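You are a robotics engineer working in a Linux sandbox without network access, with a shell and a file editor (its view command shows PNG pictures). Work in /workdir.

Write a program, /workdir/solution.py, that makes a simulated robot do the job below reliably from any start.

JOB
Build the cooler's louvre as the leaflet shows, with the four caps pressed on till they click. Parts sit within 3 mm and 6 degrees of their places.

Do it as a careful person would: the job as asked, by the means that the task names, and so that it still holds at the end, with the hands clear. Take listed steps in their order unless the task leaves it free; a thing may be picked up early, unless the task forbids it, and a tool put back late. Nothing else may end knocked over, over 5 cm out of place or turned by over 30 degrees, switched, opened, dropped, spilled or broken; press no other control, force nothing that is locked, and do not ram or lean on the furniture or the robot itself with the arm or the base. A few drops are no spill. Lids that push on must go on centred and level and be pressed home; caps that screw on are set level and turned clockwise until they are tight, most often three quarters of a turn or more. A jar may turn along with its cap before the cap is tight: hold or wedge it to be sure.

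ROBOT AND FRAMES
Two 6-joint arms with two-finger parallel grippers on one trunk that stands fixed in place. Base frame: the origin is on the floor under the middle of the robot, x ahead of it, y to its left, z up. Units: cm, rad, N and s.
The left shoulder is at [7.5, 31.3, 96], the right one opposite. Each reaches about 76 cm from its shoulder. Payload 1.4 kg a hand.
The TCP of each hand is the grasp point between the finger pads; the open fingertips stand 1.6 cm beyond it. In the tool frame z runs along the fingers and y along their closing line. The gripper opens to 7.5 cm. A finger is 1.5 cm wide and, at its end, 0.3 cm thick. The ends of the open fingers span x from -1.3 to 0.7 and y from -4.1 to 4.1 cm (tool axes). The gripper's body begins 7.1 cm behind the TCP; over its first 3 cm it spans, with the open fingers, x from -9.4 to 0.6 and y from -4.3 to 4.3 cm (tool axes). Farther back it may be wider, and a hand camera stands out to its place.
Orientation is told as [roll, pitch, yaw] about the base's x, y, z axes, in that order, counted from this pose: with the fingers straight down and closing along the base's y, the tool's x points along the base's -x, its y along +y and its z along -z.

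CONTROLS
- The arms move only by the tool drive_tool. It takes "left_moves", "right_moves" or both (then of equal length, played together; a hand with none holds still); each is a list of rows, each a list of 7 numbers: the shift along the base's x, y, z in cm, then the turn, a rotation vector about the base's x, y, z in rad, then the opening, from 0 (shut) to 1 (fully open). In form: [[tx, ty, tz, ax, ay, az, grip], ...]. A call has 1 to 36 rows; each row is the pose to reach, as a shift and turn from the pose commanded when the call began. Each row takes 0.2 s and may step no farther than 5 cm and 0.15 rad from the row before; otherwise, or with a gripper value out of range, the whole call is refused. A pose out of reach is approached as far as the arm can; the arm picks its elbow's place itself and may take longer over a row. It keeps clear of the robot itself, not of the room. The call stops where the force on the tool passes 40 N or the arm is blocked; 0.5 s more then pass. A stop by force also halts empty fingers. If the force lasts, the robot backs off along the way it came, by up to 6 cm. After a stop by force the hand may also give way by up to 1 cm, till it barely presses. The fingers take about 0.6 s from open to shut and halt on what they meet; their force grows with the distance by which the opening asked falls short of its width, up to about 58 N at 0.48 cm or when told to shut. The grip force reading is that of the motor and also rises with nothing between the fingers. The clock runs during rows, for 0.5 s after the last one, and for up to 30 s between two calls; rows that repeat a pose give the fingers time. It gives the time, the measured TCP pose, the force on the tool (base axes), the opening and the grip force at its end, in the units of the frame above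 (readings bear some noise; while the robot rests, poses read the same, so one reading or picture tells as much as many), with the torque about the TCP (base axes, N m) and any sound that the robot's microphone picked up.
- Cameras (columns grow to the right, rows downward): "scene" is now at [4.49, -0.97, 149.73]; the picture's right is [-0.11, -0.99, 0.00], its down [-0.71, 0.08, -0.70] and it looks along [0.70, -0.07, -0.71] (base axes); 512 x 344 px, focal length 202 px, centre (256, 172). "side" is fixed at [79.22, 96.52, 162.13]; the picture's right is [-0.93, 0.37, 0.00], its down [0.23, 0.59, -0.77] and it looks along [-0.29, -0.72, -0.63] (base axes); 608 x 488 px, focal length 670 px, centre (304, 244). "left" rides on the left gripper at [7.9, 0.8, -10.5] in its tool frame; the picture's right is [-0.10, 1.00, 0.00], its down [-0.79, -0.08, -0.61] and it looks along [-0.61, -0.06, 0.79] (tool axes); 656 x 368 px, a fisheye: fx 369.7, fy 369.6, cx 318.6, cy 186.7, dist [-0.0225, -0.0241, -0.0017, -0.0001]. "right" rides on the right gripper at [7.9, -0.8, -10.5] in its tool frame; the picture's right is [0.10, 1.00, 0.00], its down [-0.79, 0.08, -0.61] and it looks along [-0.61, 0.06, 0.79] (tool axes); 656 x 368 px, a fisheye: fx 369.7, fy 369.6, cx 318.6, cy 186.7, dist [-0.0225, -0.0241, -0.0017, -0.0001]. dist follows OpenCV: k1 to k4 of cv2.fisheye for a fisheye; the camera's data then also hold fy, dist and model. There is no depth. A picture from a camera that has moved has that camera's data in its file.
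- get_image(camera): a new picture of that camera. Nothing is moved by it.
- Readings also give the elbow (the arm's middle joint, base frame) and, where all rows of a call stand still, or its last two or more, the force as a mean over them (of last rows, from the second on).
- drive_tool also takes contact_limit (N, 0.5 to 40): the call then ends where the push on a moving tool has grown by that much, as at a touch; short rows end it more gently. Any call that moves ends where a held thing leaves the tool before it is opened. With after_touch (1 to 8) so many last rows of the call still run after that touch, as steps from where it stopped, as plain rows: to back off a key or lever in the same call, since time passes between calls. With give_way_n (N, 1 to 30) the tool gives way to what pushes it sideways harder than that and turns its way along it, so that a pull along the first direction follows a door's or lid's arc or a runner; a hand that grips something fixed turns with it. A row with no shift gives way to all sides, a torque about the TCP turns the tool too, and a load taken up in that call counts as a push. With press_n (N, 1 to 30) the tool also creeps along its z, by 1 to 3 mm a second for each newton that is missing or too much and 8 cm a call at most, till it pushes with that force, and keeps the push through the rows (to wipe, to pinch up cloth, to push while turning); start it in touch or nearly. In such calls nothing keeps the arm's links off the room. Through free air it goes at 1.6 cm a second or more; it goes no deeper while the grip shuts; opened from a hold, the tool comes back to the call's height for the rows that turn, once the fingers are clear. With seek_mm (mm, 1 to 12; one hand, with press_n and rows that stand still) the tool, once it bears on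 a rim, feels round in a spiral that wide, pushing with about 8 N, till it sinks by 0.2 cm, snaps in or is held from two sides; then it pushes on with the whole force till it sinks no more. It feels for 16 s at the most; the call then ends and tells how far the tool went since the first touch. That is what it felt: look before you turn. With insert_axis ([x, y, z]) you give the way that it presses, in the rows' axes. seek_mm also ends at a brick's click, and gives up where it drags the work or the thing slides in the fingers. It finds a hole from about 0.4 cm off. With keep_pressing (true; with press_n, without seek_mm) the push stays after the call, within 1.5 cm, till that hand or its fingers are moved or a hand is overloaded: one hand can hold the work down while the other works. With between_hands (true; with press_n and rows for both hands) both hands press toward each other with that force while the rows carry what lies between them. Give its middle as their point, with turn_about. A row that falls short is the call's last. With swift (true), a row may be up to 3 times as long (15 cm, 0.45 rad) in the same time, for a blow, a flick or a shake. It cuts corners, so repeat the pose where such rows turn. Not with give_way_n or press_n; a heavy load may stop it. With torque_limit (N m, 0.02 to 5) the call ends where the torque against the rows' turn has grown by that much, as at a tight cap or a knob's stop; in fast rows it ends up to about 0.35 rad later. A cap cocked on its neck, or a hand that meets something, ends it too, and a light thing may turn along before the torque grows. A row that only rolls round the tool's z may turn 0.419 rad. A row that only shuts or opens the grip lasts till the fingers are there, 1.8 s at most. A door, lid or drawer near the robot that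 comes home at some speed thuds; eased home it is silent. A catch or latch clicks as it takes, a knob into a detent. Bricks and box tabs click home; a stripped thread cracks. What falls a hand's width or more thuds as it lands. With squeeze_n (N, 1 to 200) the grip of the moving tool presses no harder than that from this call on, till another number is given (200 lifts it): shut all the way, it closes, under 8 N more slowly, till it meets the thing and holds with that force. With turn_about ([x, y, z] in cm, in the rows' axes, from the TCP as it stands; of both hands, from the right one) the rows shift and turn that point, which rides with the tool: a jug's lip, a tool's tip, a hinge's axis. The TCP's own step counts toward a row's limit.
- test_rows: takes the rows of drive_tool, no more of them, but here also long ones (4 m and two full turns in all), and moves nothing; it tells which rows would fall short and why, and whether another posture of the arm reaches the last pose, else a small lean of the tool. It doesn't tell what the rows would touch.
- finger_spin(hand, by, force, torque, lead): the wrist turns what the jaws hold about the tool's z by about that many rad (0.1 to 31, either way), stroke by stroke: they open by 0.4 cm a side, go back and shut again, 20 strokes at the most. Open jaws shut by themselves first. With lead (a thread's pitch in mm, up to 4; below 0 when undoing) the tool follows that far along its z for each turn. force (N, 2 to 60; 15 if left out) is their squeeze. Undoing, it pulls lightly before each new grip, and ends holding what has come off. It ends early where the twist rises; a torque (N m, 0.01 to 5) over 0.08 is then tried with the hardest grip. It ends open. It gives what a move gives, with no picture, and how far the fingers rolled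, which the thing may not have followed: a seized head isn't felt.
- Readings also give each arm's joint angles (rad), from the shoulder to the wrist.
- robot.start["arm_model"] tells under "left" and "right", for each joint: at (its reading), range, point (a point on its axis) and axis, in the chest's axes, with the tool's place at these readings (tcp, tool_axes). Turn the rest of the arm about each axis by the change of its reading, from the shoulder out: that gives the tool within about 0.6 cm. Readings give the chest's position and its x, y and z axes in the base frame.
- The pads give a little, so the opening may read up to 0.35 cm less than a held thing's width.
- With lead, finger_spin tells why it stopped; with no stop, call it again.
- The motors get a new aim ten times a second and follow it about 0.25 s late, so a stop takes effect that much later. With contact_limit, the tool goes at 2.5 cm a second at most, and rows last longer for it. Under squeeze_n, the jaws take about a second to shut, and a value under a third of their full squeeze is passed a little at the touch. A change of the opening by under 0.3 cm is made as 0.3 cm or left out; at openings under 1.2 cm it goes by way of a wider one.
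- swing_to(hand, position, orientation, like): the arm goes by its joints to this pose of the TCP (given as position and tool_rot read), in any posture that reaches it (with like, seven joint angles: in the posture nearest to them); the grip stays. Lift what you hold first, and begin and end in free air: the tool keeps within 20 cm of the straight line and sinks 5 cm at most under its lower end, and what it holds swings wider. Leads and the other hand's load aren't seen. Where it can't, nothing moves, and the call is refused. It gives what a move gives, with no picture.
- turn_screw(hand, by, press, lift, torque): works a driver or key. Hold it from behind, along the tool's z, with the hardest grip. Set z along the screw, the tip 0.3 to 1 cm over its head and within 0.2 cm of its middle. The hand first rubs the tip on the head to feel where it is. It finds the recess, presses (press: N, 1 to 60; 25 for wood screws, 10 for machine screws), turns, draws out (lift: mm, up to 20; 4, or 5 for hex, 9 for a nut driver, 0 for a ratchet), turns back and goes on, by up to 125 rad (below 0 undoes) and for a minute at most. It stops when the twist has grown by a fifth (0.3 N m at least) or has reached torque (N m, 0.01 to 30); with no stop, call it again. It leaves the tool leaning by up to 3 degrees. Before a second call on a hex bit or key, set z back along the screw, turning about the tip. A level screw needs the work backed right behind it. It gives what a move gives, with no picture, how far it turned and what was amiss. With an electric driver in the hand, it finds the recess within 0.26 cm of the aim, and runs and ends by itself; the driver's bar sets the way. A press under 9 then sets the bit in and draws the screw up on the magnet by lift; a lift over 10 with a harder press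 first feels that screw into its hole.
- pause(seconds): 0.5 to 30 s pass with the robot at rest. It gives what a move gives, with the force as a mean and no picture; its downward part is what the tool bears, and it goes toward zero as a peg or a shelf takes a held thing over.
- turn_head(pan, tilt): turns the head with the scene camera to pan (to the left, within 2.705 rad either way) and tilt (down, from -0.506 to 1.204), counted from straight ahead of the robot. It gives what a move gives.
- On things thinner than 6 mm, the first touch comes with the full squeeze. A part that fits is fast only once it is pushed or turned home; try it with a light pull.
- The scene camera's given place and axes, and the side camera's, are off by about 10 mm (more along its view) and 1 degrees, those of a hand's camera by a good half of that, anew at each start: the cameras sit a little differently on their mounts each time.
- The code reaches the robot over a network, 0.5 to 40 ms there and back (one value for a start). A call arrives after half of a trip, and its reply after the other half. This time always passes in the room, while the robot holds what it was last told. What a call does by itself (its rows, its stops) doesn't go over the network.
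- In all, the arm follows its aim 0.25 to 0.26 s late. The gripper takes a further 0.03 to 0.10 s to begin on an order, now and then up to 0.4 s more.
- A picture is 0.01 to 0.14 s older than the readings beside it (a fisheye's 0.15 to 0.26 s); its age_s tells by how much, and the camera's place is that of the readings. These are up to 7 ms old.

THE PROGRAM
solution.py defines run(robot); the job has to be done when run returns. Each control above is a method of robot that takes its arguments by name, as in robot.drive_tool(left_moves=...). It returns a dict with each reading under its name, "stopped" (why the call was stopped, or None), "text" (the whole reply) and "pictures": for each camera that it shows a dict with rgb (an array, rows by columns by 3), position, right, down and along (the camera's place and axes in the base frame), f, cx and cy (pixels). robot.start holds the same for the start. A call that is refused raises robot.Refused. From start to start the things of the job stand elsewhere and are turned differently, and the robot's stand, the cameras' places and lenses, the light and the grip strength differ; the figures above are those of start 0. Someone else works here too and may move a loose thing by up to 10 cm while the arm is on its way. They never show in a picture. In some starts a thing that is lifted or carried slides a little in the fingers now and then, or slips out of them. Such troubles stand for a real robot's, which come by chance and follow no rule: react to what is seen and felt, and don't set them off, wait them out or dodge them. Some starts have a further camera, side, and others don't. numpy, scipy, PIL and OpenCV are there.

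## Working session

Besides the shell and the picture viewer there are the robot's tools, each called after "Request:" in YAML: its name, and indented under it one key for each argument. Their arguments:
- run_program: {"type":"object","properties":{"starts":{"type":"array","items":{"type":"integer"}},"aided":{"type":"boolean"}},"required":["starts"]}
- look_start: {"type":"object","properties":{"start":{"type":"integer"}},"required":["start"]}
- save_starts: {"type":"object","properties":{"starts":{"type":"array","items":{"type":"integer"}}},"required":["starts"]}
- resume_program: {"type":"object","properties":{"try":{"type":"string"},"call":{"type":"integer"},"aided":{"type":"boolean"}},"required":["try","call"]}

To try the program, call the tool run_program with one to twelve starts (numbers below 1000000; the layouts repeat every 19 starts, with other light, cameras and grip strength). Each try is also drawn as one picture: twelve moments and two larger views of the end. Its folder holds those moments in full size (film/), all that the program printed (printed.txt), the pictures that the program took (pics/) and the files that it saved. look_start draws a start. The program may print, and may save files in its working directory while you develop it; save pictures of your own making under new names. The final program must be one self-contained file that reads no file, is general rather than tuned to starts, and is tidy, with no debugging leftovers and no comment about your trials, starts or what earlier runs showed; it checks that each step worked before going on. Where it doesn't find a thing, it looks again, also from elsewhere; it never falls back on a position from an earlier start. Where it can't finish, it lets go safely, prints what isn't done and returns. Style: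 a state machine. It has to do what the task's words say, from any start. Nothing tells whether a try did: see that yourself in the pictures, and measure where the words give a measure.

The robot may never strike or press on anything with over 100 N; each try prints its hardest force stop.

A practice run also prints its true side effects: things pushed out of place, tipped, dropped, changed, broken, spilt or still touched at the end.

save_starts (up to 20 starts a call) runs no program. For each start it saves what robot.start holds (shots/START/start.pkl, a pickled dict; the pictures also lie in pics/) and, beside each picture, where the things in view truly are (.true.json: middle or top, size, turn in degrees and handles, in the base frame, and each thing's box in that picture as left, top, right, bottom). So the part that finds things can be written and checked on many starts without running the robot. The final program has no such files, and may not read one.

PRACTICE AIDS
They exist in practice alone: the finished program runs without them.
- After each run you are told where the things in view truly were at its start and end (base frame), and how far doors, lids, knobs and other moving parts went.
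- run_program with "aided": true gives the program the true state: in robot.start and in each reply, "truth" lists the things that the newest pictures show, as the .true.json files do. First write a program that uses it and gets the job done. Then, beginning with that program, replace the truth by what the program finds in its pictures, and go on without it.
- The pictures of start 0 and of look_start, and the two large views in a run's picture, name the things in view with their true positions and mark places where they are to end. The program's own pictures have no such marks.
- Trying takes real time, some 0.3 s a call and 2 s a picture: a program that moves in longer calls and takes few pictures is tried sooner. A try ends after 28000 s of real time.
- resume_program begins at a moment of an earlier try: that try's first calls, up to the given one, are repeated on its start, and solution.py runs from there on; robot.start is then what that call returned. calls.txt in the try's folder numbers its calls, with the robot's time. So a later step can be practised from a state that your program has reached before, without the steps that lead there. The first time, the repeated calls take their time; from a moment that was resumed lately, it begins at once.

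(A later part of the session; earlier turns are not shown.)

```bash
cd /workdir && cat src/j_plan.py
```

```text
# ---------------------------------------------------------------- keeping clear

def finger_points():
    depths = np.r_[np.arange(1.6, -2.6, -0.5), -3.5, -4.7, -6.0]
    backs, thicks = (np.interp(-depths, -FINGER[:, 0], FINGER[:, k]) for k in (1, 2))
    return np.vstack([grid(np.linspace(back, FRONT, int((FRONT - back) / 0.7) + 2), [0, thick], [z])
                      for z, back, thick in zip(depths, backs, thicks)])


FINGER_POINTS = finger_points()
BODY_BALLS = np.vstack([grid(np.linspace(-8.6, -0.2, 5), np.linspace(-3.5, 3.5, 5), [-7.9, -9.4], [1.0]),
                        grid([-9.3, 0.5], [-4.2, 4.2], [-7.2], [0.2]), grid([-4.4], [0], [-12, -15, -18], [4.0]),
                        [(2.0, 0, -12.5, 1.5), (4.8, 0.4, -12.5, 1.5), (8.4, 0.8, -12.6, 1.85), (7.9, 0.8, -10.6, 1.0)]])
PARKING = (-25, 27, 99, 0)
FAR = 4.0                               # distances beyond this are all alike


def hand_balls(hand, width, loaded=False):
    """Balls (middle and radius, in the tool's axes) that make up a hand, and its load."""
    points = [(FINGER_POINTS + EY * width / 2) * [1, s, 1] for s in SIDES]
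    if loaded and hand.load:
        points.append(apply(hand.load.grip, hand.load.kind.skin))
    body = BODY_BALLS * [1, 1 if hand.side == "left" else -1, 1, 1]
    return np.vstack([body, np.pad(np.vstack(points), ((0, 0), (0, 1)))])


def clearance(world, tools, balls, skip=()):
    """For each pose of the tool, the least distance from its balls to the table and what stands on it."""
    points, radii = apply(tools, balls[:, :3]), balls[:, 3]
    apart = np.minimum(points[..., 2] - world.table, world.bench.off_leaflet(points, world.table))
    for thing in world.things:
        if not thing.hand and thing not in skip:
            local, hull = apply(inv(thing.T), points), thing.kind.hull
            near = np.maximum(hull[0] - local, local - hull[-1]).max(-1) - radii < FAR
            if near.any():
                apart[near] = np.minimum(apart[near], thing.kind.distance(local[near]))
    return np.minimum((apart - radii).min(-1), FAR)


def arm_balls(hand, joints, width):
    """Middles and radii of balls along a whole arm, for each row of joints."""
    balls = hand_balls(hand, width, True)
    balls = np.vstack([balls[:len(BODY_BALLS)], balls[len(BODY_BALLS)::5]])
    bones = hand.model.bones(hand.side, joints)
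    along = np.concatenate([np.linspace(bones[:, k], bones[:, k + 1], n, axis=1) for k, n in enumerate((5, 7, 3))], 1)
    return np.concatenate([along, apply(hand.pose_at(joints), balls[:, :3])], 1), np.r_[np.full(15, 4.5), balls[:, 3]]


def arms_apart(hand, joints, width, other, other_joints):
    """For each row of joints, the distance to the other arm in any of its postures."""
    points, radii = arm_balls(hand, joints, width)
    others, other_radii = arm_balls(other, np.atleast_2d(other_joints), other.width)
    gaps = cdist(points.reshape(-1, 3), others.reshape(-1, 3)) - np.tile(other_radii, len(others))
    return (gaps.min(1).reshape(len(joints), -1) - radii).min(1)


def lookout(hand, heading, radius, height, tilt):
    """A pose by its heading (positive toward the other arm), radius, height and outward tilt."""
    rot = about(2, heading * DEG * (1 if hand.side == "right" else -1))
    T = pose(BASES[hand.side] * [1, 1, 0] + rot @ [radius, 0, height], rot @ about(1, -tilt * DEG) @ DOWN)
    return hand.pose_at(inverse(hand.side, T)[0])


def route(world, hand, T, width):
    """Joint stations by which a hand gets to T with the most room, and by how much that room falls short."""
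    def raised(T, rise, back):
        inward = unit((BASES[hand.side] - T[:3, 3]) * [1, 1, 0])
        return np.clip(hand.joints_for(shifted(T, rise * EZ + back * inward))[0], LOWEST + [0, 0, 0.3, 0.1, 0.1, 0.1], HIGHEST - 0.1)

    other, balls = world.other(hand), hand_balls(hand, width, True)
    start, goal = hand.T, hand.joints_for(T)[0]
    detours = [[]] + [[raised(end, rise, back) for end in ends]
                      for rise, back in ((4, 0), (8, 1), (13, 3), (8, 10), (16, 12)) for ends in ([T], [start], [start, T])]
    aside = hand.joints_for(lookout(hand, *PARKING))[0]
    detours += [[aside], [raised(start, 8, 10), aside, raised(T, 8, 10)]]
    best = -np.inf, []
    for via in detours:
        stations = np.array([hand.joints, *via, goal])
        joints = np.vstack([np.linspace(a, b, int(np.abs(b - a) @ [22, 22, 14, 9, 9, 6]) + 2) for a, b in zip(stations, stations[1:])])
        tools = hand.pose_at(joints)
        room = np.minimum(clearance(world, tools, balls), arms_apart(hand, joints, width, other, other.joints) - 3.5)
        wanted = [room[k] - 0.3 + 0.25 * np.linalg.norm(tools[:, :3, 3] - tools[k, :3, 3], axis=1) for k in (0, -1)]
        spare = (room - np.minimum(np.minimum(*wanted), 2.5)).min()
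        if spare > best[0] + 0.05:
            best = spare, via
        if spare >= 0:
            break
    return best[1], -best[0]


# ---------------------------------------------------------------- grips

class Grip:
    """A way to hold a thing: T is the tool's pose in its axes, with the fingers' lowest point at `tip`.

    width: the width held; opening: the opening on the way there; release: how high over its seat it is let go;
    way: the tool's shift, in its own axes, for each cm that it rises from the grip, at a slant from the vertical;
    dip: how much lower it aims as the fingers shut."""

    def __init__(self, tip, yaw, lean, tilt, width, opening, cost, release=0.0, slant=0.0, dip=0.0):
        rot = about(1, -tilt * DEG) @ DOWN
        ends = np.array([(FRONT, 0, 1.6), (-0.6, 0, 1.6), (-1.3, 0, 1.3)]) @ rot.T
        place = [-(rot @ [tilt / 85, 0, 1.6])[0], 0, -ends[:, 2].min()]
        self.T = pose(tip, about(2, yaw * DEG) @ about(0, lean * DEG)) @ pose(place, rot)
        self.width, self.opening, self.cost = width, opening, cost
        self.release, self.lean, self.dip = release, lean, dip
        self.way = self.T[:3, :3].T @ about(2, yaw * DEG) @ [0, -np.tan(slant * DEG), 1]


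def turns(count):
    return np.array([level((0, 0, 0), 2 * np.pi * k / count) for k in range(count)])


def leaning_cap_grip(lean, tilt):
    """For a cap at the end of the arm's reach: one fingertip on the table beside it, the other high on its wall."""
    sin, cos = np.sin(abs(lean) * DEG), np.cos(lean * DEG)
    opening = 1.95 * cos + 1.4 * sin + 0.35
    tip = (0.12, -np.sign(lean) * (1.15 - opening / 2 * cos), 0.22 + opening / 2 * sin)
    return Grip(tip, 0, lean, tilt, 1.6, opening, 3 + (lean / 10) ** 2, dip=0.55)


class Handling:
    """How a kind of thing is held and set in.

    alike: the turns that leave it the same; above: how high over a grip the fingertips are free of it;
    entry: how high over its seat it is lined up; drop: how far it comes straight down to there;
    marks: its points that have to meet the seat, within the tolerance."""

    def __init__(self, grips, alike, above, entry, drop, marks, tolerance):
        self.grips, self.alike, self.above, self.entry, self.drop = grips, alike, above, entry, drop
        self.marks, self.tolerance = np.array(marks, float), tolerance


HANDLING = {
    VANE: Handling([Grip((0, -back, 1.5), 90, 0, tilt, 0.3, 2.0, abs(tilt - 25) / 25 + abs(back - 2.6) / 2)
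                    for back in (2.6, 3.6) for tilt in range(5, 51, 5)],
                   turns(2), 2.6, 2.7, 1.5, [(0, s * 6.6, 0) for s in SIDES], 0.06),
    LINK_BAR: Handling([Grip((0, 0.2, 2.8), 90, 0, tilt, 1.9, 3.6, abs(tilt - 25) / 25) for tilt in range(5, 51, 5)],
                       turns(2), 2.4, 1.1, 2.6, [(s * 9.8, 0, 0) for s in SIDES], 0.04),
    STRIP: Handling([Grip((x, 0, 0.25), 0, 0, tilt, 1.4, 3.0, abs(tilt) / 40 + abs(x) / 4, 0.5)
                     for x in span(5.6, 1.4) for tilt in range(-30, 31, 10)] +
                    [Grip((x, np.sign(lean) * 0.32, 0.05), 0, lean, tilt, 1.72, 3.0, 1 + abs(tilt) / 40 + abs(x) / 4, 1.1, lean * 0.7)
                     for x in span(5.6, 1.4) for lean in (35, -35) for tilt in range(-30, 31, 10)],
                    turns(2), 2.0, 2.5, 1.0, [(s * POST, 0, 0) for s in SIDES], 0.04),
    CAP: Handling([Grip((0, 0, 0.45 + tilt / 250), 0, 0, tilt, 1.6, 3.2, abs(tilt - 20) / 25, 0.6)
                   for tilt in (*range(0, 50, 5), 48, 51, 54)] +
                  [leaning_cap_grip(s * lean, tilt) for s in SIDES for lean in (10, 20, 25, 30, 35) for tilt in range(42, 61, 2)],
                  turns(72), 1.8, 1.5, 1.0, [(0, 0, 0)], 0.035)}


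class Place:
    """Where a thing can be set down: one of the frame's seats, or a spot to leave it for a while."""

    def __init__(self, kind, T, seat=False):
        self.kind, self.T, self.seat = kind, T, seat


def stances(world, hand, kind, T, grips, skip, putting=None):
    """For each grip of a thing at T, to be taken or put there: the cost (inf where it can't be had) and its best turn."""
    alike = HANDLING[kind].alike
    costs = np.full((len(grips), len(alike)), np.inf)
    for grip, cost in zip(grips, costs):
        seating = putting is not None and putting.seat
        if kind is CAP and grip.lean and seating:
            continue
        tools = shifted(T @ alike @ grip.T, seating * grip.release * EZ)
        joints, room = hand.joints_for(tools)
        room = np.minimum(room, hand.joints_for(shifted(tools, 5 * EZ))[1] + 0.3)
        reaching = 2 * ramp(room, 3.0, 0.4) ** 2 + 4 * ramp(room, 0.7, 0.15) + 0.3 * (joints[:, 4:] ** 2).sum(1)
        able = np.nonzero(room > 0.15)[0]
        able = able[::len(able) // 20 + 1]
        if len(able):
            balls = hand_balls(hand, grip.opening if putting is None else grip.width + 0.9)
            free = np.minimum(*(clearance(world, shifted(tools[able], rise * EZ), balls, skip) for rise in (0, 1.5)))
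            cost[able] = np.where(free > 0.1, reaching[able] + 2 * ramp(free, 1.0, 0.1) ** 2, np.inf)
    return costs.min(1), alike[costs.argmin(1)]


class Move:
    """A hand takes a thing, turned by `taken` to suit the arm, with a grip, and carries it to a place."""

    def __init__(self, cost, hand, thing, grip, taken, place):
        self.cost, self.hand, self.thing, self.grip, self.taken, self.place = cost, hand, thing, grip, taken, place


class Planner:
    """Finds the cheapest way to bring one of some things to a place, at once or by way of a spot."""

    def __init__(self, world, shunned):
        self.world, self.shunned, self.known = world, shunned, {}

    def stances(self, hand, what, putting=False):
        """`what` is a thing or a place."""
        key = hand, what, putting
            grips = HANDLING[what.kind].grips
            self.known[key] = stances(self.world, hand, what.kind, what.T, grips, [what], what if putting else None)

    def direct(self, thing, place):
        grips, moves = HANDLING[thing.kind].grips, []
        for hand in self.world.hands:
            taking, taken = self.stances(hand, thing)
            if np.isfinite(taking).any():
                costs = taking + self.stances(hand, place, True)[0]
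                costs += [grip.cost + 1.5 * self.shunned.count((hand, grip)) for grip in grips]
                n = np.argmin(costs)
                moves.append(Move(costs[n], hand, thing, grips[n], taken[n], place))
        return cheapest(moves)

    def by_way_of(self, things, spots, place):
        """The first of two moves."""
        moves = []
        for spot in spots:
            first = cheapest([self.direct(thing, spot) for thing in things])
            second = first and self.direct(spot, place)
            if second:
                first.cost += second.cost + 2
                moves.append(first)
        return cheapest(moves)


def cheapest(moves):
    return min((move for move in moves if move and np.isfinite(move.cost)), key=lambda move: move.cost, default=None)


def table_spots(world, kind, most=14):
    """Free places on the table between the arms, the roomiest first and well apart."""
    rooms = {}
    for x, y, yaw in grid(np.arange(32, 62, 1.5), span(36, 2), [0] if kind is CAP else np.arange(4) * np.pi / 4):
        T = world.resting(kind, (x, y), yaw)
        points = apply(T, kind.skin)
        room = min(on_map(world.bench.inside, points).min(), on_map(world.bench.leaflet, points).min(),
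                   *(t.kind.distance(apply(inv(t.T), points)).min() for t in world.things if not t.hand))
        if room > 2.0:
            rooms[Place(kind, T)] = min(room, 5.0) - abs(y) / 15 - abs(x - 44) / 15
    spots = []
    for spot in sorted(rooms, key=rooms.get, reverse=True):
        if len(spots) < most and all(np.linalg.norm(step_of(inv(spot.T) @ s.T) * [1, 1, 1, 6, 6, 6]) > 3.5 for s in spots):
            spots.append(spot)
    return spots


# ---------------------------------------------------------------- where to watch from

WATCH_TURNS = np.array([about(2, yaw * DEG) @ about(1, -tilt * DEG) @ about(2, roll * DEG) @ DOWN
                        for yaw, tilt, roll in grid(span(120, 15), np.arange(-20, 71, 10), span(90, 30))])
WATCH_BEARING = unit(np.array([-0.42, 0.0, 1.0]))       # in the tool's axes, between the picture's edge and the fingers


def sharpness(lines, axis, ends):
    """What cameras tell of a thing's place, by their lines of sight: much across its axis, less (ends) along it."""
    across = unit(np.cross(lines, axis))
    along = np.cross(unit(lines), across)
    outer = across[..., None] * across[..., None, :] + ends * along[..., None] * along[..., None, :]
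    return outer / (lines ** 2).sum(-1)[..., None, None]


def behind_frame(world, hand, tool, thing):
    """Whether the frame hides much of a thing from a hand's camera, with the tool at that pose."""
    back = inv(world.frame.T)
    eye = apply(back @ tool, hand.mount[:3, 3])
    return FRAME.shape.hides(eye, apply(back @ thing.T, thing.kind.shape.core), 0.1).mean() > 0.3


def watching_pose(world, hand, kind, T, worker=None, work=None):
    """A pose from which a hand's camera sees a thing at T well: across the worker's line of sight,
    and clear of the worker, whose tool will be at the poses `work`."""
    points, other = apply(T, kind.sight_points), world.other(hand)
    middle = points.mean(0)
    busy = worker.joints_for(work)[0] if worker else other.joints
    tools = np.vstack([poses(middle - WATCH_TURNS @ (hand.mount[:3, 3] + distance * WATCH_BEARING), WATCH_TURNS)
                       for distance in (21, 25, 30, 36, 45)] + [hand.T[None]])
    joints, room = hand.joints_for(tools)
    eyes = apply(tools, hand.mount[None, :3, 3])[:, 0]
    worth = ramp(unit(eyes - middle)[:, 2], 0.15, 0.4) * np.exp(-0.1 * (joints[:, 4:] ** 2).sum(1)) * (room > 1.0)
    hiding = [(thing.kind.shape, thing.T) for thing in world.things if thing.kind is FRAME]
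    if worker:
        axis = T[:3, :3] @ kind.axis
        told = sharpness(middle - eyes, axis, 0.4) + sharpness(middle - apply(work[0], worker.mount[:3, 3]), axis, 0.04)
        worth /= np.sqrt(np.diagonal(np.linalg.inv(told + 1e-7 * np.eye(3)), axis1=1, axis2=2) @ [1, 1, 0.3])
        hiding += [(shape, work[0] @ pose(EY * s * worker.width / 2)) for s, shape in zip(SIDES, FINGER_SHAPES)]
        hiding += [(CARRIAGE_SHAPE, work[0]), (BODY_SHAPE, work[0])]
    else:
        worth /= np.linalg.norm(middle - eyes, axis=1)
    worth[-1] *= 1.15
    best, found, balls = 0.0, None, hand_balls(hand, FULL)
    for n in np.argsort(-worth)[:900]:
        if worth[n] <= best:
            break
        seen = apply(inv(tools[n] @ hand.mount), points)
        free = hand.first_view.free(hand.first_view.picture.project(seen)) & (seen[:, 2] > 1)
        for shape, place in hiding:
            free &= ~shape.hides(apply(inv(place), eyes[n]), apply(inv(place), points), 0.0)
        if worth[n] * free.mean() ** 1.5 > best and clearance(world, tools[n:n + 1], balls)[0] > 3 \
                and arms_apart(hand, joints[n:n + 1], FULL, other, busy)[0] > 8 and route(world, hand, tools[n], FULL)[1] < 0.3:
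            best, found = worth[n] * free.mean() ** 1.5, tools[n]
    return found
```

```bash
cd /workdir && cat src/g_hand.py src/h_world.py
```

```text
# ---------------------------------------------------------------- an arm with its gripper and camera

RUN_UP = np.array([0.022, 0.03, 0.024, -0.034, -0.034, 0.026])       # more than friction and backlash take up
# A way's last rows: the share of the run-up still to go, and the share of the descent made.
ENDING = np.array([[1, 1, 0.65, 0.35, 0.15, 0.04, 0, 0, 0, 0, 0, 0], [0, 0, 0, 0, 0.1, 0.25, 0.45, 0.65, 0.8, 0.92, 1, 1]])
STIFFNESS = np.array([80.0, 80.0, 80.0, 15.0, 15.0, 15.0])           # N m per radian


class ArmModel:
    """How the true arms depart from their readings, learnt from sightings of the frame.

    For each arm: six joint offsets, two sags and a shift; for both: the trunk's shift and turn."""

    MEAN = [0, 0.003, -0.015, 0.02, 0, 0, 0.008, 0.003, 0, 0, 0]
    SIGMA = [0.015, 0.012, 0.02, 0.03, 0.03, 0.06, 0.008, 0.01, 0.25, 0.25, 0.25]
    PLAY = np.array([0.15, 0.15, 0.15, 0.008, 0.008, 0.008])         # what the model leaves over

    def __init__(self):
        self.x = np.r_[self.MEAN, self.MEAN, np.zeros(4)]
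        self.doubt = np.diag(np.r_[self.SIGMA, self.SIGMA, 4, 4, 2, 0.06] ** 2)

    @staticmethod
    def _terms(side, joints, x):
        own = x[:11] if side == "left" else x[11:22]
        lean = np.sin(np.cumsum(joints[..., 1:4], -1))
        offsets = own[:6] + 0 * joints
        offsets[..., 1] += own[6] * (lean @ [1.0, 0.7, 0.2] - 1.2)
        offsets[..., 3] += own[7] * lean[..., 2]
        return offsets, level(x[22:25] + own[8:], x[25])

    def pose_at(self, side, joints, x=None):
        """The tool's true poses for these readings of the joints."""
        offsets, trunk = self._terms(side, joints, self.x if x is None else x)
        return trunk @ forward(side, joints + offsets)

    def bones(self, side, joints):
        offsets, trunk = self._terms(side, joints, self.x)
        return apply(trunk, skeleton(side, joints + offsets))

    def joints_for(self, side, T):
        """The joints' readings for true poses, and the room to spare in cm (negative out of reach)."""
        joints, spare = inverse(side, inv(self._terms(side, np.zeros(6), self.x)[1]) @ T)
        joints = joints - self._terms(side, joints, self.x)[0]
        room = np.minimum(joints - LOWEST, HIGHEST - joints)[..., [0, 1, 3, 4, 5]].min(-1)
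        return joints, np.minimum(spare, 25 * (room - 0.04))

    def learn(self, side, joints, T, covariance):
        """Takes in that the tool truly stood at T at these readings."""
        x = self.x
        for _ in range(2):
            back = inv(self.pose_at(side, joints, x))
            rates = np.array([step_of(back @ self.pose_at(side, joints, x + 1e-5 * e)) for e in np.eye(len(x))]).T / 1e-5
            spread = rates @ self.doubt @ rates.T + covariance + np.diag(self.PLAY ** 2)
            gain = self.doubt @ rates.T @ np.linalg.inv(spread)
            x = self.x + gain @ (step_of(back @ T) + rates @ (x - self.x))
        self.x = x
        self.doubt += np.diag((0.02 * np.r_[self.SIGMA, self.SIGMA, np.zeros(4)]) ** 2) - gain @ rates @ self.doubt


def gripper_sights(picture, T, width):
    """A gripper as things that hide, with T the tool's pose in the camera's axes."""
    fingers = [Sight(picture, shape, T @ pose(EY * s * width / 2), False, 0.1) for s, shape in zip(SIDES, FINGER_SHAPES)]
    return fingers + [Sight(picture, CARRIAGE_SHAPE, T, False, 0.1)]


class View:
    """A picture with the joints, the tool's pose and the opening that go with it."""

    def __init__(self, hand, data):
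        self.hand, self.picture = hand, Picture(data)
        self.joints, self.tool, self.width = hand.joints, hand.T, hand.width
        self._free = None

    @property
    def camera(self):
        return self.tool @ self.hand.mount

    def gripper(self):
        """The camera's own gripper, as things that hide."""
        return gripper_sights(self.picture, inv(self.hand.mount), self.width)

    def free(self, pixels):
        """Whether pixels lie in the picture and beside the gripper."""
        if self._free is None:
            size = self.picture.size
            rays = 30 * self.picture.rays(grid(np.arange(2, size[1], 4), np.arange(2, size[0], 4))[:, ::-1])
            self._free = np.float32(~np.any([s.hides(rays, 0.2) for s in self.gripper()], 0)).reshape(size[::-1] // 4)
        return (self.picture.sample(self._free, (pixels - 2) / 4) > 0.99) & self.picture.inside(pixels)


class Hand:
    """T is the tool's true pose as best known; aim is the pose that the robot was last told."""

    def __init__(self, robot, side, model):
        self.robot, self.side, self.model = robot, side, model
        self.residual, self.lag = np.eye(4), np.zeros(6)
        self.opening, self.load, self.parked = FULL, None, False
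        self.take(robot.start)
        self.aim = self.read
        data = robot.start["pictures"][side]
        axes = Rotation.from_matrix(np.transpose([data["right"], data["down"], data["along"]])).as_matrix()
        self.mount = inv(self.read) @ pose(data["position"], axes)
        self.first_view = View(self, data)

    def take(self, reply):
        def reading(name):
            return np.array(reply[f"{self.side}_{name}"])

        self.reply = reply
        self.read = pose(reading("position"), Rotation.from_euler("xyz", reading("tool_rot")).as_matrix() @ DOWN)
        self.joints = inverse(self.side, self.read)[0]
        self.width = float(reading("width"))
        self.force = reading("mean force" if f"{self.side}_mean force" in reply else "wrist_force")

    # ------------------------------------------------------------ readings against truth

    def pose_at(self, joints):
        return self.model.pose_at(self.side, joints)

    def joints_for(self, T):
        return self.model.joints_for(self.side, T)

    @property
    def T(self):
        return self.pose_at(self.joints) @ self.residual

    def calibrate(self, views):
        """Finds the camera's place on the hand from the fingers' edges."""
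        wires = [finger_edges(view.width) for view in views]

        def scene(x):
            return [Sight(view.picture, wire, inv(self.mount @ nudge(x))) for view, wire in zip(views, wires)]

        x = np.zeros(6)
        for steps, blur in ((((1.6, 0.16), (1.2, 0.12), (2.4, 0.4)), 3.0), (((0.3, 0.05), (0.2, 0.04), (0.6, 0.15)), 0.8)):
            offsets = grid(*(span(*s) for s in steps), [0], [0], [0])
            x = x + offsets[np.argmax(search(scene, x, offsets, blur))]
        fit = Fit(scene, [0.6, 0.6, 1.0, 0.008, 0.008, 0.008], x, reaches=(6, 5, 4, 3, 2, 2))
        if fit.quality > 0.35:
            self.mount = self.mount @ nudge(fit.x)
        return fit.quality

    # ------------------------------------------------------------ pictures

    def view(self):
        return View(self, self.robot.get_image(camera=self.side)["pictures"][self.side])

    # ------------------------------------------------------------ moving

    def play(self, rows, openings=None, **options):
        """Sends poses as rows; False if the robot stopped short."""
        openings = np.broadcast_to(self.opening if openings is None else openings, len(rows))
        for first in range(0, len(rows), 36):
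            part = slice(first, first + 36)
            moves = [[*change(self.aim, T).tolist(), float(w / FULL)] for T, w in zip(rows[part], openings[part])]
            self.take(self.robot.drive_tool(**{f"{self.side}_moves": moves}, **options))
            self.aim, self.opening = rows[part][-1], float(openings[part][-1])
            if self.reply["stopped"] or "out of reach" in self.reply["text"]:
                note("STOP", self.side, self.reply["stopped"], self.reply["text"][:150])  #D
                self.aim = self.read
                return False
        return True

    def _aim_for(self, T):
        """The joints to ask for, so that the tool truly comes to rest at T."""
        read = forward(self.side, self.joints_for(T @ inv(self.residual))[0])
        return np.clip(inverse(self.side, changed(read, self.lag), 0.13)[0], LOWEST + 0.01, HIGHEST - 0.01)

    def _rows(self, stations, pace):
        """Rows from the present aim through joint stations, easing in and out, pace cm a row at most."""
        stations = np.vstack([inverse(self.side, self.aim)[0], stations])
        dense = np.vstack([np.linspace(a, b, 12, endpoint=False) for a, b in zip(stations, stations[1:])] + [stations[-1]])
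        T = forward(self.side, dense)
        steps = np.maximum(np.linalg.norm(np.diff(T[:, :3, 3], axis=0), axis=1),
                           25 * np.linalg.norm(np.diff(T[:, :3, :3], axis=0), axis=(1, 2))) + 1e-6
        way = np.r_[0, np.cumsum(steps)]
        count = int(way[-1] / pace) + 1
        speed = np.minimum(1, (np.minimum(np.arange(count + 2), np.arange(count + 2)[::-1]) + 1) / 2.5)
        marks = np.cumsum(speed) / speed.sum() * way[-1]
        return np.array([np.interp(marks, way, column) for column in dense.T]).T

    def settle(self, T, via=(), opening=None, drop=0.0):
        """Goes to T by way of joint stations, the last `drop` cm straight down. Every joint ends its way in
        the same sense each time, so that friction and backlash leave the same lag, which is allowed for.
        An arm that is blocked goes back the way it came."""
        top, goal = self._aim_for(shifted(T, drop * EZ)), self._aim_for(T)
        if drop and self.T[2, 3] < T[2, 3] + drop - 0.3:
            via = [top]
        behind, down = ENDING[:, :None if drop else 7]
        ending = np.clip(top - np.outer(behind, RUN_UP) + np.outer(down, goal - top), LOWEST + 0.005, HIGHEST - 0.005)
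        way = np.vstack([self.joints, self._rows([*via, ending[0]], 4.0), ending[1:]])
        done = self.play(forward(self.side, way[1:]), opening)
        if not done and (self.reply["stopped"] or "would meet" in self.reply["text"]):
            reached = np.argmin(np.linalg.norm(way - self.joints, axis=1))
            self.play(forward(self.side, self._rows(way[max(reached - 1, 0)::-1], 3.0)))
        lag = change(self.read, self.aim)
        if done and np.linalg.norm(lag[:3]) < 1.6:
            news = lag - self.lag
            self.lag = self.lag + news * (1.0 if np.linalg.norm(news[:3]) > 0.45 else 0.45)
        return done

    def home(self, T, points, tolerance, drop):
        """Settles at T again and again, till the readings put the points (tool axes) close enough."""
        for attempt in range(8):
            self.settle(T, drop=drop)
            miss = np.abs(apply(self.T, points) - apply(T, points)).max(0)
            if miss[:2].max() < tolerance * (1 + attempt / 8) and miss[2] < 0.18:
                break
        note("home", attempt + 1, miss)  #D

    def press(self, force):
        """Asks each joint for as much more as it gives under that downward force (N)."""
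        joints = inverse(self.side, self.aim)[0]
        more = jacobian(self.side, self.joints)[:, 2] * -force / 100 / STIFFNESS
        count = int(abs(force) / 2.5) + 1
        return self.play(forward(self.side, joints + np.outer(np.minimum(np.arange(1, count + 3) / count, 1), more)))

    def slide(self, T, pace=0.5, opening=None):
        """Goes to T in a straight line."""
        start = self.aim
        step = change(start, forward(self.side, self._aim_for(T)))
        count = int(max(np.linalg.norm(step[:3]), 30 * np.linalg.norm(step[3:])) / pace) + 1
        return self.play([changed(start, step * min(1, k / count)) for k in range(1, count + 2)], opening)

    def grip(self, opening, **options):
        return self.play([self.aim] * 2, opening, **options)


# ---------------------------------------------------------------- what is where

CAMERA_SIGMA = np.array([0.3, 0.3, 0.3, 0.012, 0.012, 0.012])
AT_REST = np.array([0.4, 0.4, 0.08, 0.006, 0.006, 0.02])
IN_HAND = np.array([0.15, 0.15, 0.15, 0.03, 0.03, 0.03])
CAP_IN_HAND = np.array([0.15, 0.15, 0.15, 0.012, 0.012, 0.012])
LANDMARK = {FRAME: 1.0, VANE: 0.2, LINK_BAR: 0.3, STRIP: 0.5, CAP: 0.3}       # how far a seated part is trusted


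class Thing:
    """T is its pose; while a hand holds it, grip is its pose in the tool's axes."""

    def __init__(self, kind, T, place=None):
        self.kind, self._T, self.place = kind, T, place
        self.hand = self.grip = None

    @property
    def T(self):
        return self.hand.T @ self.grip if self.hand else self._T

    @T.setter
    def T(self, T):
        if self.hand:
            self.grip = inv(self.hand.T) @ T
        self._T = T

    @property
    def seated(self):
        return getattr(self.place, "seat", False)

    def held_by(self, hand):
        T = self.T
        if self.hand:
            self.hand.load = None
        self.hand = hand
        if hand:
            hand.load = self
        self.T = T


class Observation:
    """Fits the frame and the loose things (thing: sigma) to pictures that were taken together."""

    def __init__(self, world, views, loose, anchored=True, wide=1.0):
        self.world, self.views, self.loose = world, views, list(loose)
        self.shown = [t for t in world.things if t.kind.shape] + [t for t in loose if t not in world.things]
        self.poses = {thing: thing.T for thing in self.shown}
        self.landmarks = [t for t in self.shown if t is world.frame or t.seated and t not in loose]
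        self.tools = {hand: hand.T for hand in world.hands}
        sigmas = [CAMERA_SIGMA * wide] * len(views) + [np.array(s, float) for s in loose.values()]
        if any(thing.kind is CAP for thing in loose):
            sigmas[len(views):] = [s * [1, 1, 1, 1, 1, 1e-3 if t.kind is CAP else 1] for t, s in loose.items()]
        self.sigma = np.concatenate(sigmas)
        x = np.zeros(len(self.sigma))
        self.anchors = set()
        for n in range(len(views) if anchored and world.frame else 0):
            x = self._anchor(x, n)
        for n, thing in enumerate(self.loose, len(views)):
            sigma = self._block(n)
            if not (self.anchors or thing.hand):
                sigma[6 * n:6 * n + 6] = np.hypot(sigmas[n], CAMERA_SIGMA * wide)
            x = home_in(lambda y: self.scene(y, {(v, thing) for v in views}), x, sigma)
        used = self.anchors | {(view, thing) for view in views for thing in loose}
        self.fit = Fit(lambda y: self.scene(y, used), self.sigma, x)
        for n, thing in enumerate(self.loose, len(views)):
            shift = self._lengthwise(thing) if len(views) > 1 and thing.kind is not CAP else 0
            if np.linalg.norm(shift) > 0.12:
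                x = self.fit.x.copy()
                x[6 * n:6 * n + 3] += shift
                self.sigma[6 * n:6 * n + 3] += 2 * np.abs(shift)
                self.fit = Fit(lambda y: self.scene(y, used), self.sigma, x)
        self.x = self.fit.x

    def _lengthwise(self, thing):
        """How far along its length a long thing lies from its fit, as told by its ends."""
        shifts = span(1.8, 0.04)
        score = sum(sight.ends_score(self.fit.sights, thing.kind.axis, shifts) for sight in self.sights_of(thing))
        plain = score.max() > 1.15 * score[len(shifts) // 2] + 6
        return plain * shifts[np.argmax(score)] * thing.kind.axis

    def sights_of(self, thing):
        return [sight for sight in self.fit.sights if sight.used and sight.key[1] is thing]

    def _block(self, n):
        return self.sigma * (np.arange(len(self.sigma)) // 6 == n)

    def _anchor(self, x, n):
        """Sets one camera by the frame and what sits in it, if enough of them shows."""
        used = {(self.views[n], thing) for thing in self.landmarks}
        sights = self.scene(x, used)
        if sum(len(sight.outline(sights)[0]) for sight in sights if sight.used) < 90:
            return x
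        block = np.eye(len(x))[6 * n:6 * n + 6]
        rest, best = x - block.T @ block @ x, None
        for scale in (1, 3):
            found = home_in(lambda y: self.scene(y, used), x, self._block(n) * scale, 4000 * scale)
            fit = Fit(lambda y: self.scene(rest + y @ block, used), self.sigma[:6] * scale, block @ found, (5, 4, 3))
            best = max(fit, best or fit, key=lambda fit: fit.quality)
            if best.quality > 0.58:
                break
        if best.quality < 0.42:
            return x
        self.anchors |= used
        return rest + best.x @ block

    def tool(self, view, x=None):
        n = self.views.index(view)
        return view.tool @ nudge((self.x if x is None else x)[6 * n:6 * n + 6])

    def pose(self, thing, x=None):
        x = self.x if x is None else x
        T = self.poses[thing]
        for view in self.views:
            if thing.hand is view.hand:
                T = self.tool(view, x) @ thing.grip
        if thing in self.loose:
            n = len(self.views) + self.loose.index(thing)
            T = T @ nudge(x[6 * n:6 * n + 6])
        return T

    def scene(self, x, used):
        sights = []
        placed = {thing: self.pose(thing, x) for thing in self.shown}
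        tools = {**self.tools, **{view.hand: self.tool(view, x) for view in self.views}}
        for view in self.views:
            back = inv(self.tool(view, x) @ view.hand.mount)
            for thing, T in placed.items():
                look = (None, LANDMARK[thing.kind]) if thing in self.landmarks else (thing.kind.colour, 1.0)
                sights.append(Sight(view.picture, thing.kind.shape, back @ T, (view, thing) in used, 0.03, *look))
                sights[-1].key = view, thing
            sights += view.gripper()
            other = self.world.other(view.hand)
            if view.joints is view.hand.joints:
                sights += gripper_sights(view.picture, back @ tools[other], other.width)
                sights.append(Sight(view.picture, BODY_SHAPE, back @ tools[other], False, 0.2))
        return sights

    def seen(self, thing, views=None):
        """The share of a thing's visible edges that were found, and how many edge points are visible."""
        pick = [getattr(s, "key", None) in [(view, thing) for view in views or self.views] for s in self.fit.sights]
        count = self.fit.count[pick].sum()
        return self.fit.match[pick] @ self.fit.count[pick] / max(count, 1), count

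    def colour(self, thing, halo=0.0):
        """How well the thing's inside shows its colour; with halo, a ring of that radius about its middle."""
        values = [[]]
        for sight in self.sights_of(thing):
            points = sight.shape.core
            if halo:
                middle = points.mean(0)
                points = Shape.circle(middle, inv(sight.T)[:3, 3] - middle, halo, np.arange(24) * np.pi / 12)[0]
            points = points[sight.in_view(points, self.fit.sights)]
            if len(points):
                values.append(sight.picture.sample(sight.picture.likeness(thing.kind.colour), sight.pixels(points)))
        values = np.concatenate(values)
        return values.mean() if len(values) else 0.0

    def shows(self, thing):
        """Whether the thing is plainly there where it was fitted: by edges and colour, or, as colours
        tell little in shade, by its edges alone if it was expected there."""
        quality, points = self.seen(thing)
        contrast = self.colour(thing) - (2.5 * self.colour(thing, 1.8) if thing.kind is CAP else 0)
        return points > 25 and (quality > 0.45 and contrast > 0.4 or quality > 0.55 and thing in self.world.things)

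    def adopt(self, things=None):
        """Takes the fitted poses as the truth about the hands and these things."""
        found = {thing: self.pose(thing) for thing in (self.loose if things is None else things)}
        for n, view in enumerate(self.views):
            hand, T = view.hand, self.tool(view)
            if self.seen(self.world.frame, [view])[1] > 150 and self.seen(self.world.frame, [view])[0] > 0.45:
                hand.model.learn(hand.side, view.joints, T, self.fit.covariance[6 * n:6 * n + 6, 6 * n:6 * n + 6])
            if view.joints is hand.joints:
                hand.residual = inv(hand.pose_at(hand.joints)) @ T
        for thing, T in found.items():
            thing.T = T


class World:
    def __init__(self, robot):
        model = ArmModel()
        self.hands = [Hand(robot, side, model) for side in ("left", "right")]
        self.things, self.frame, self.bench = [], None, None

    @property
    def table(self):
        return self.frame.T[2, 3] - BOARD

    def all(self, kind):
        return [thing for thing in self.things if thing.kind is kind]

    def other(self, hand):
        return self.hands[hand is self.hands[0]]

    def resting(self, kind, place, yaw):
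        return level([place[0], place[1], self.table + kind.foot], yaw)
```

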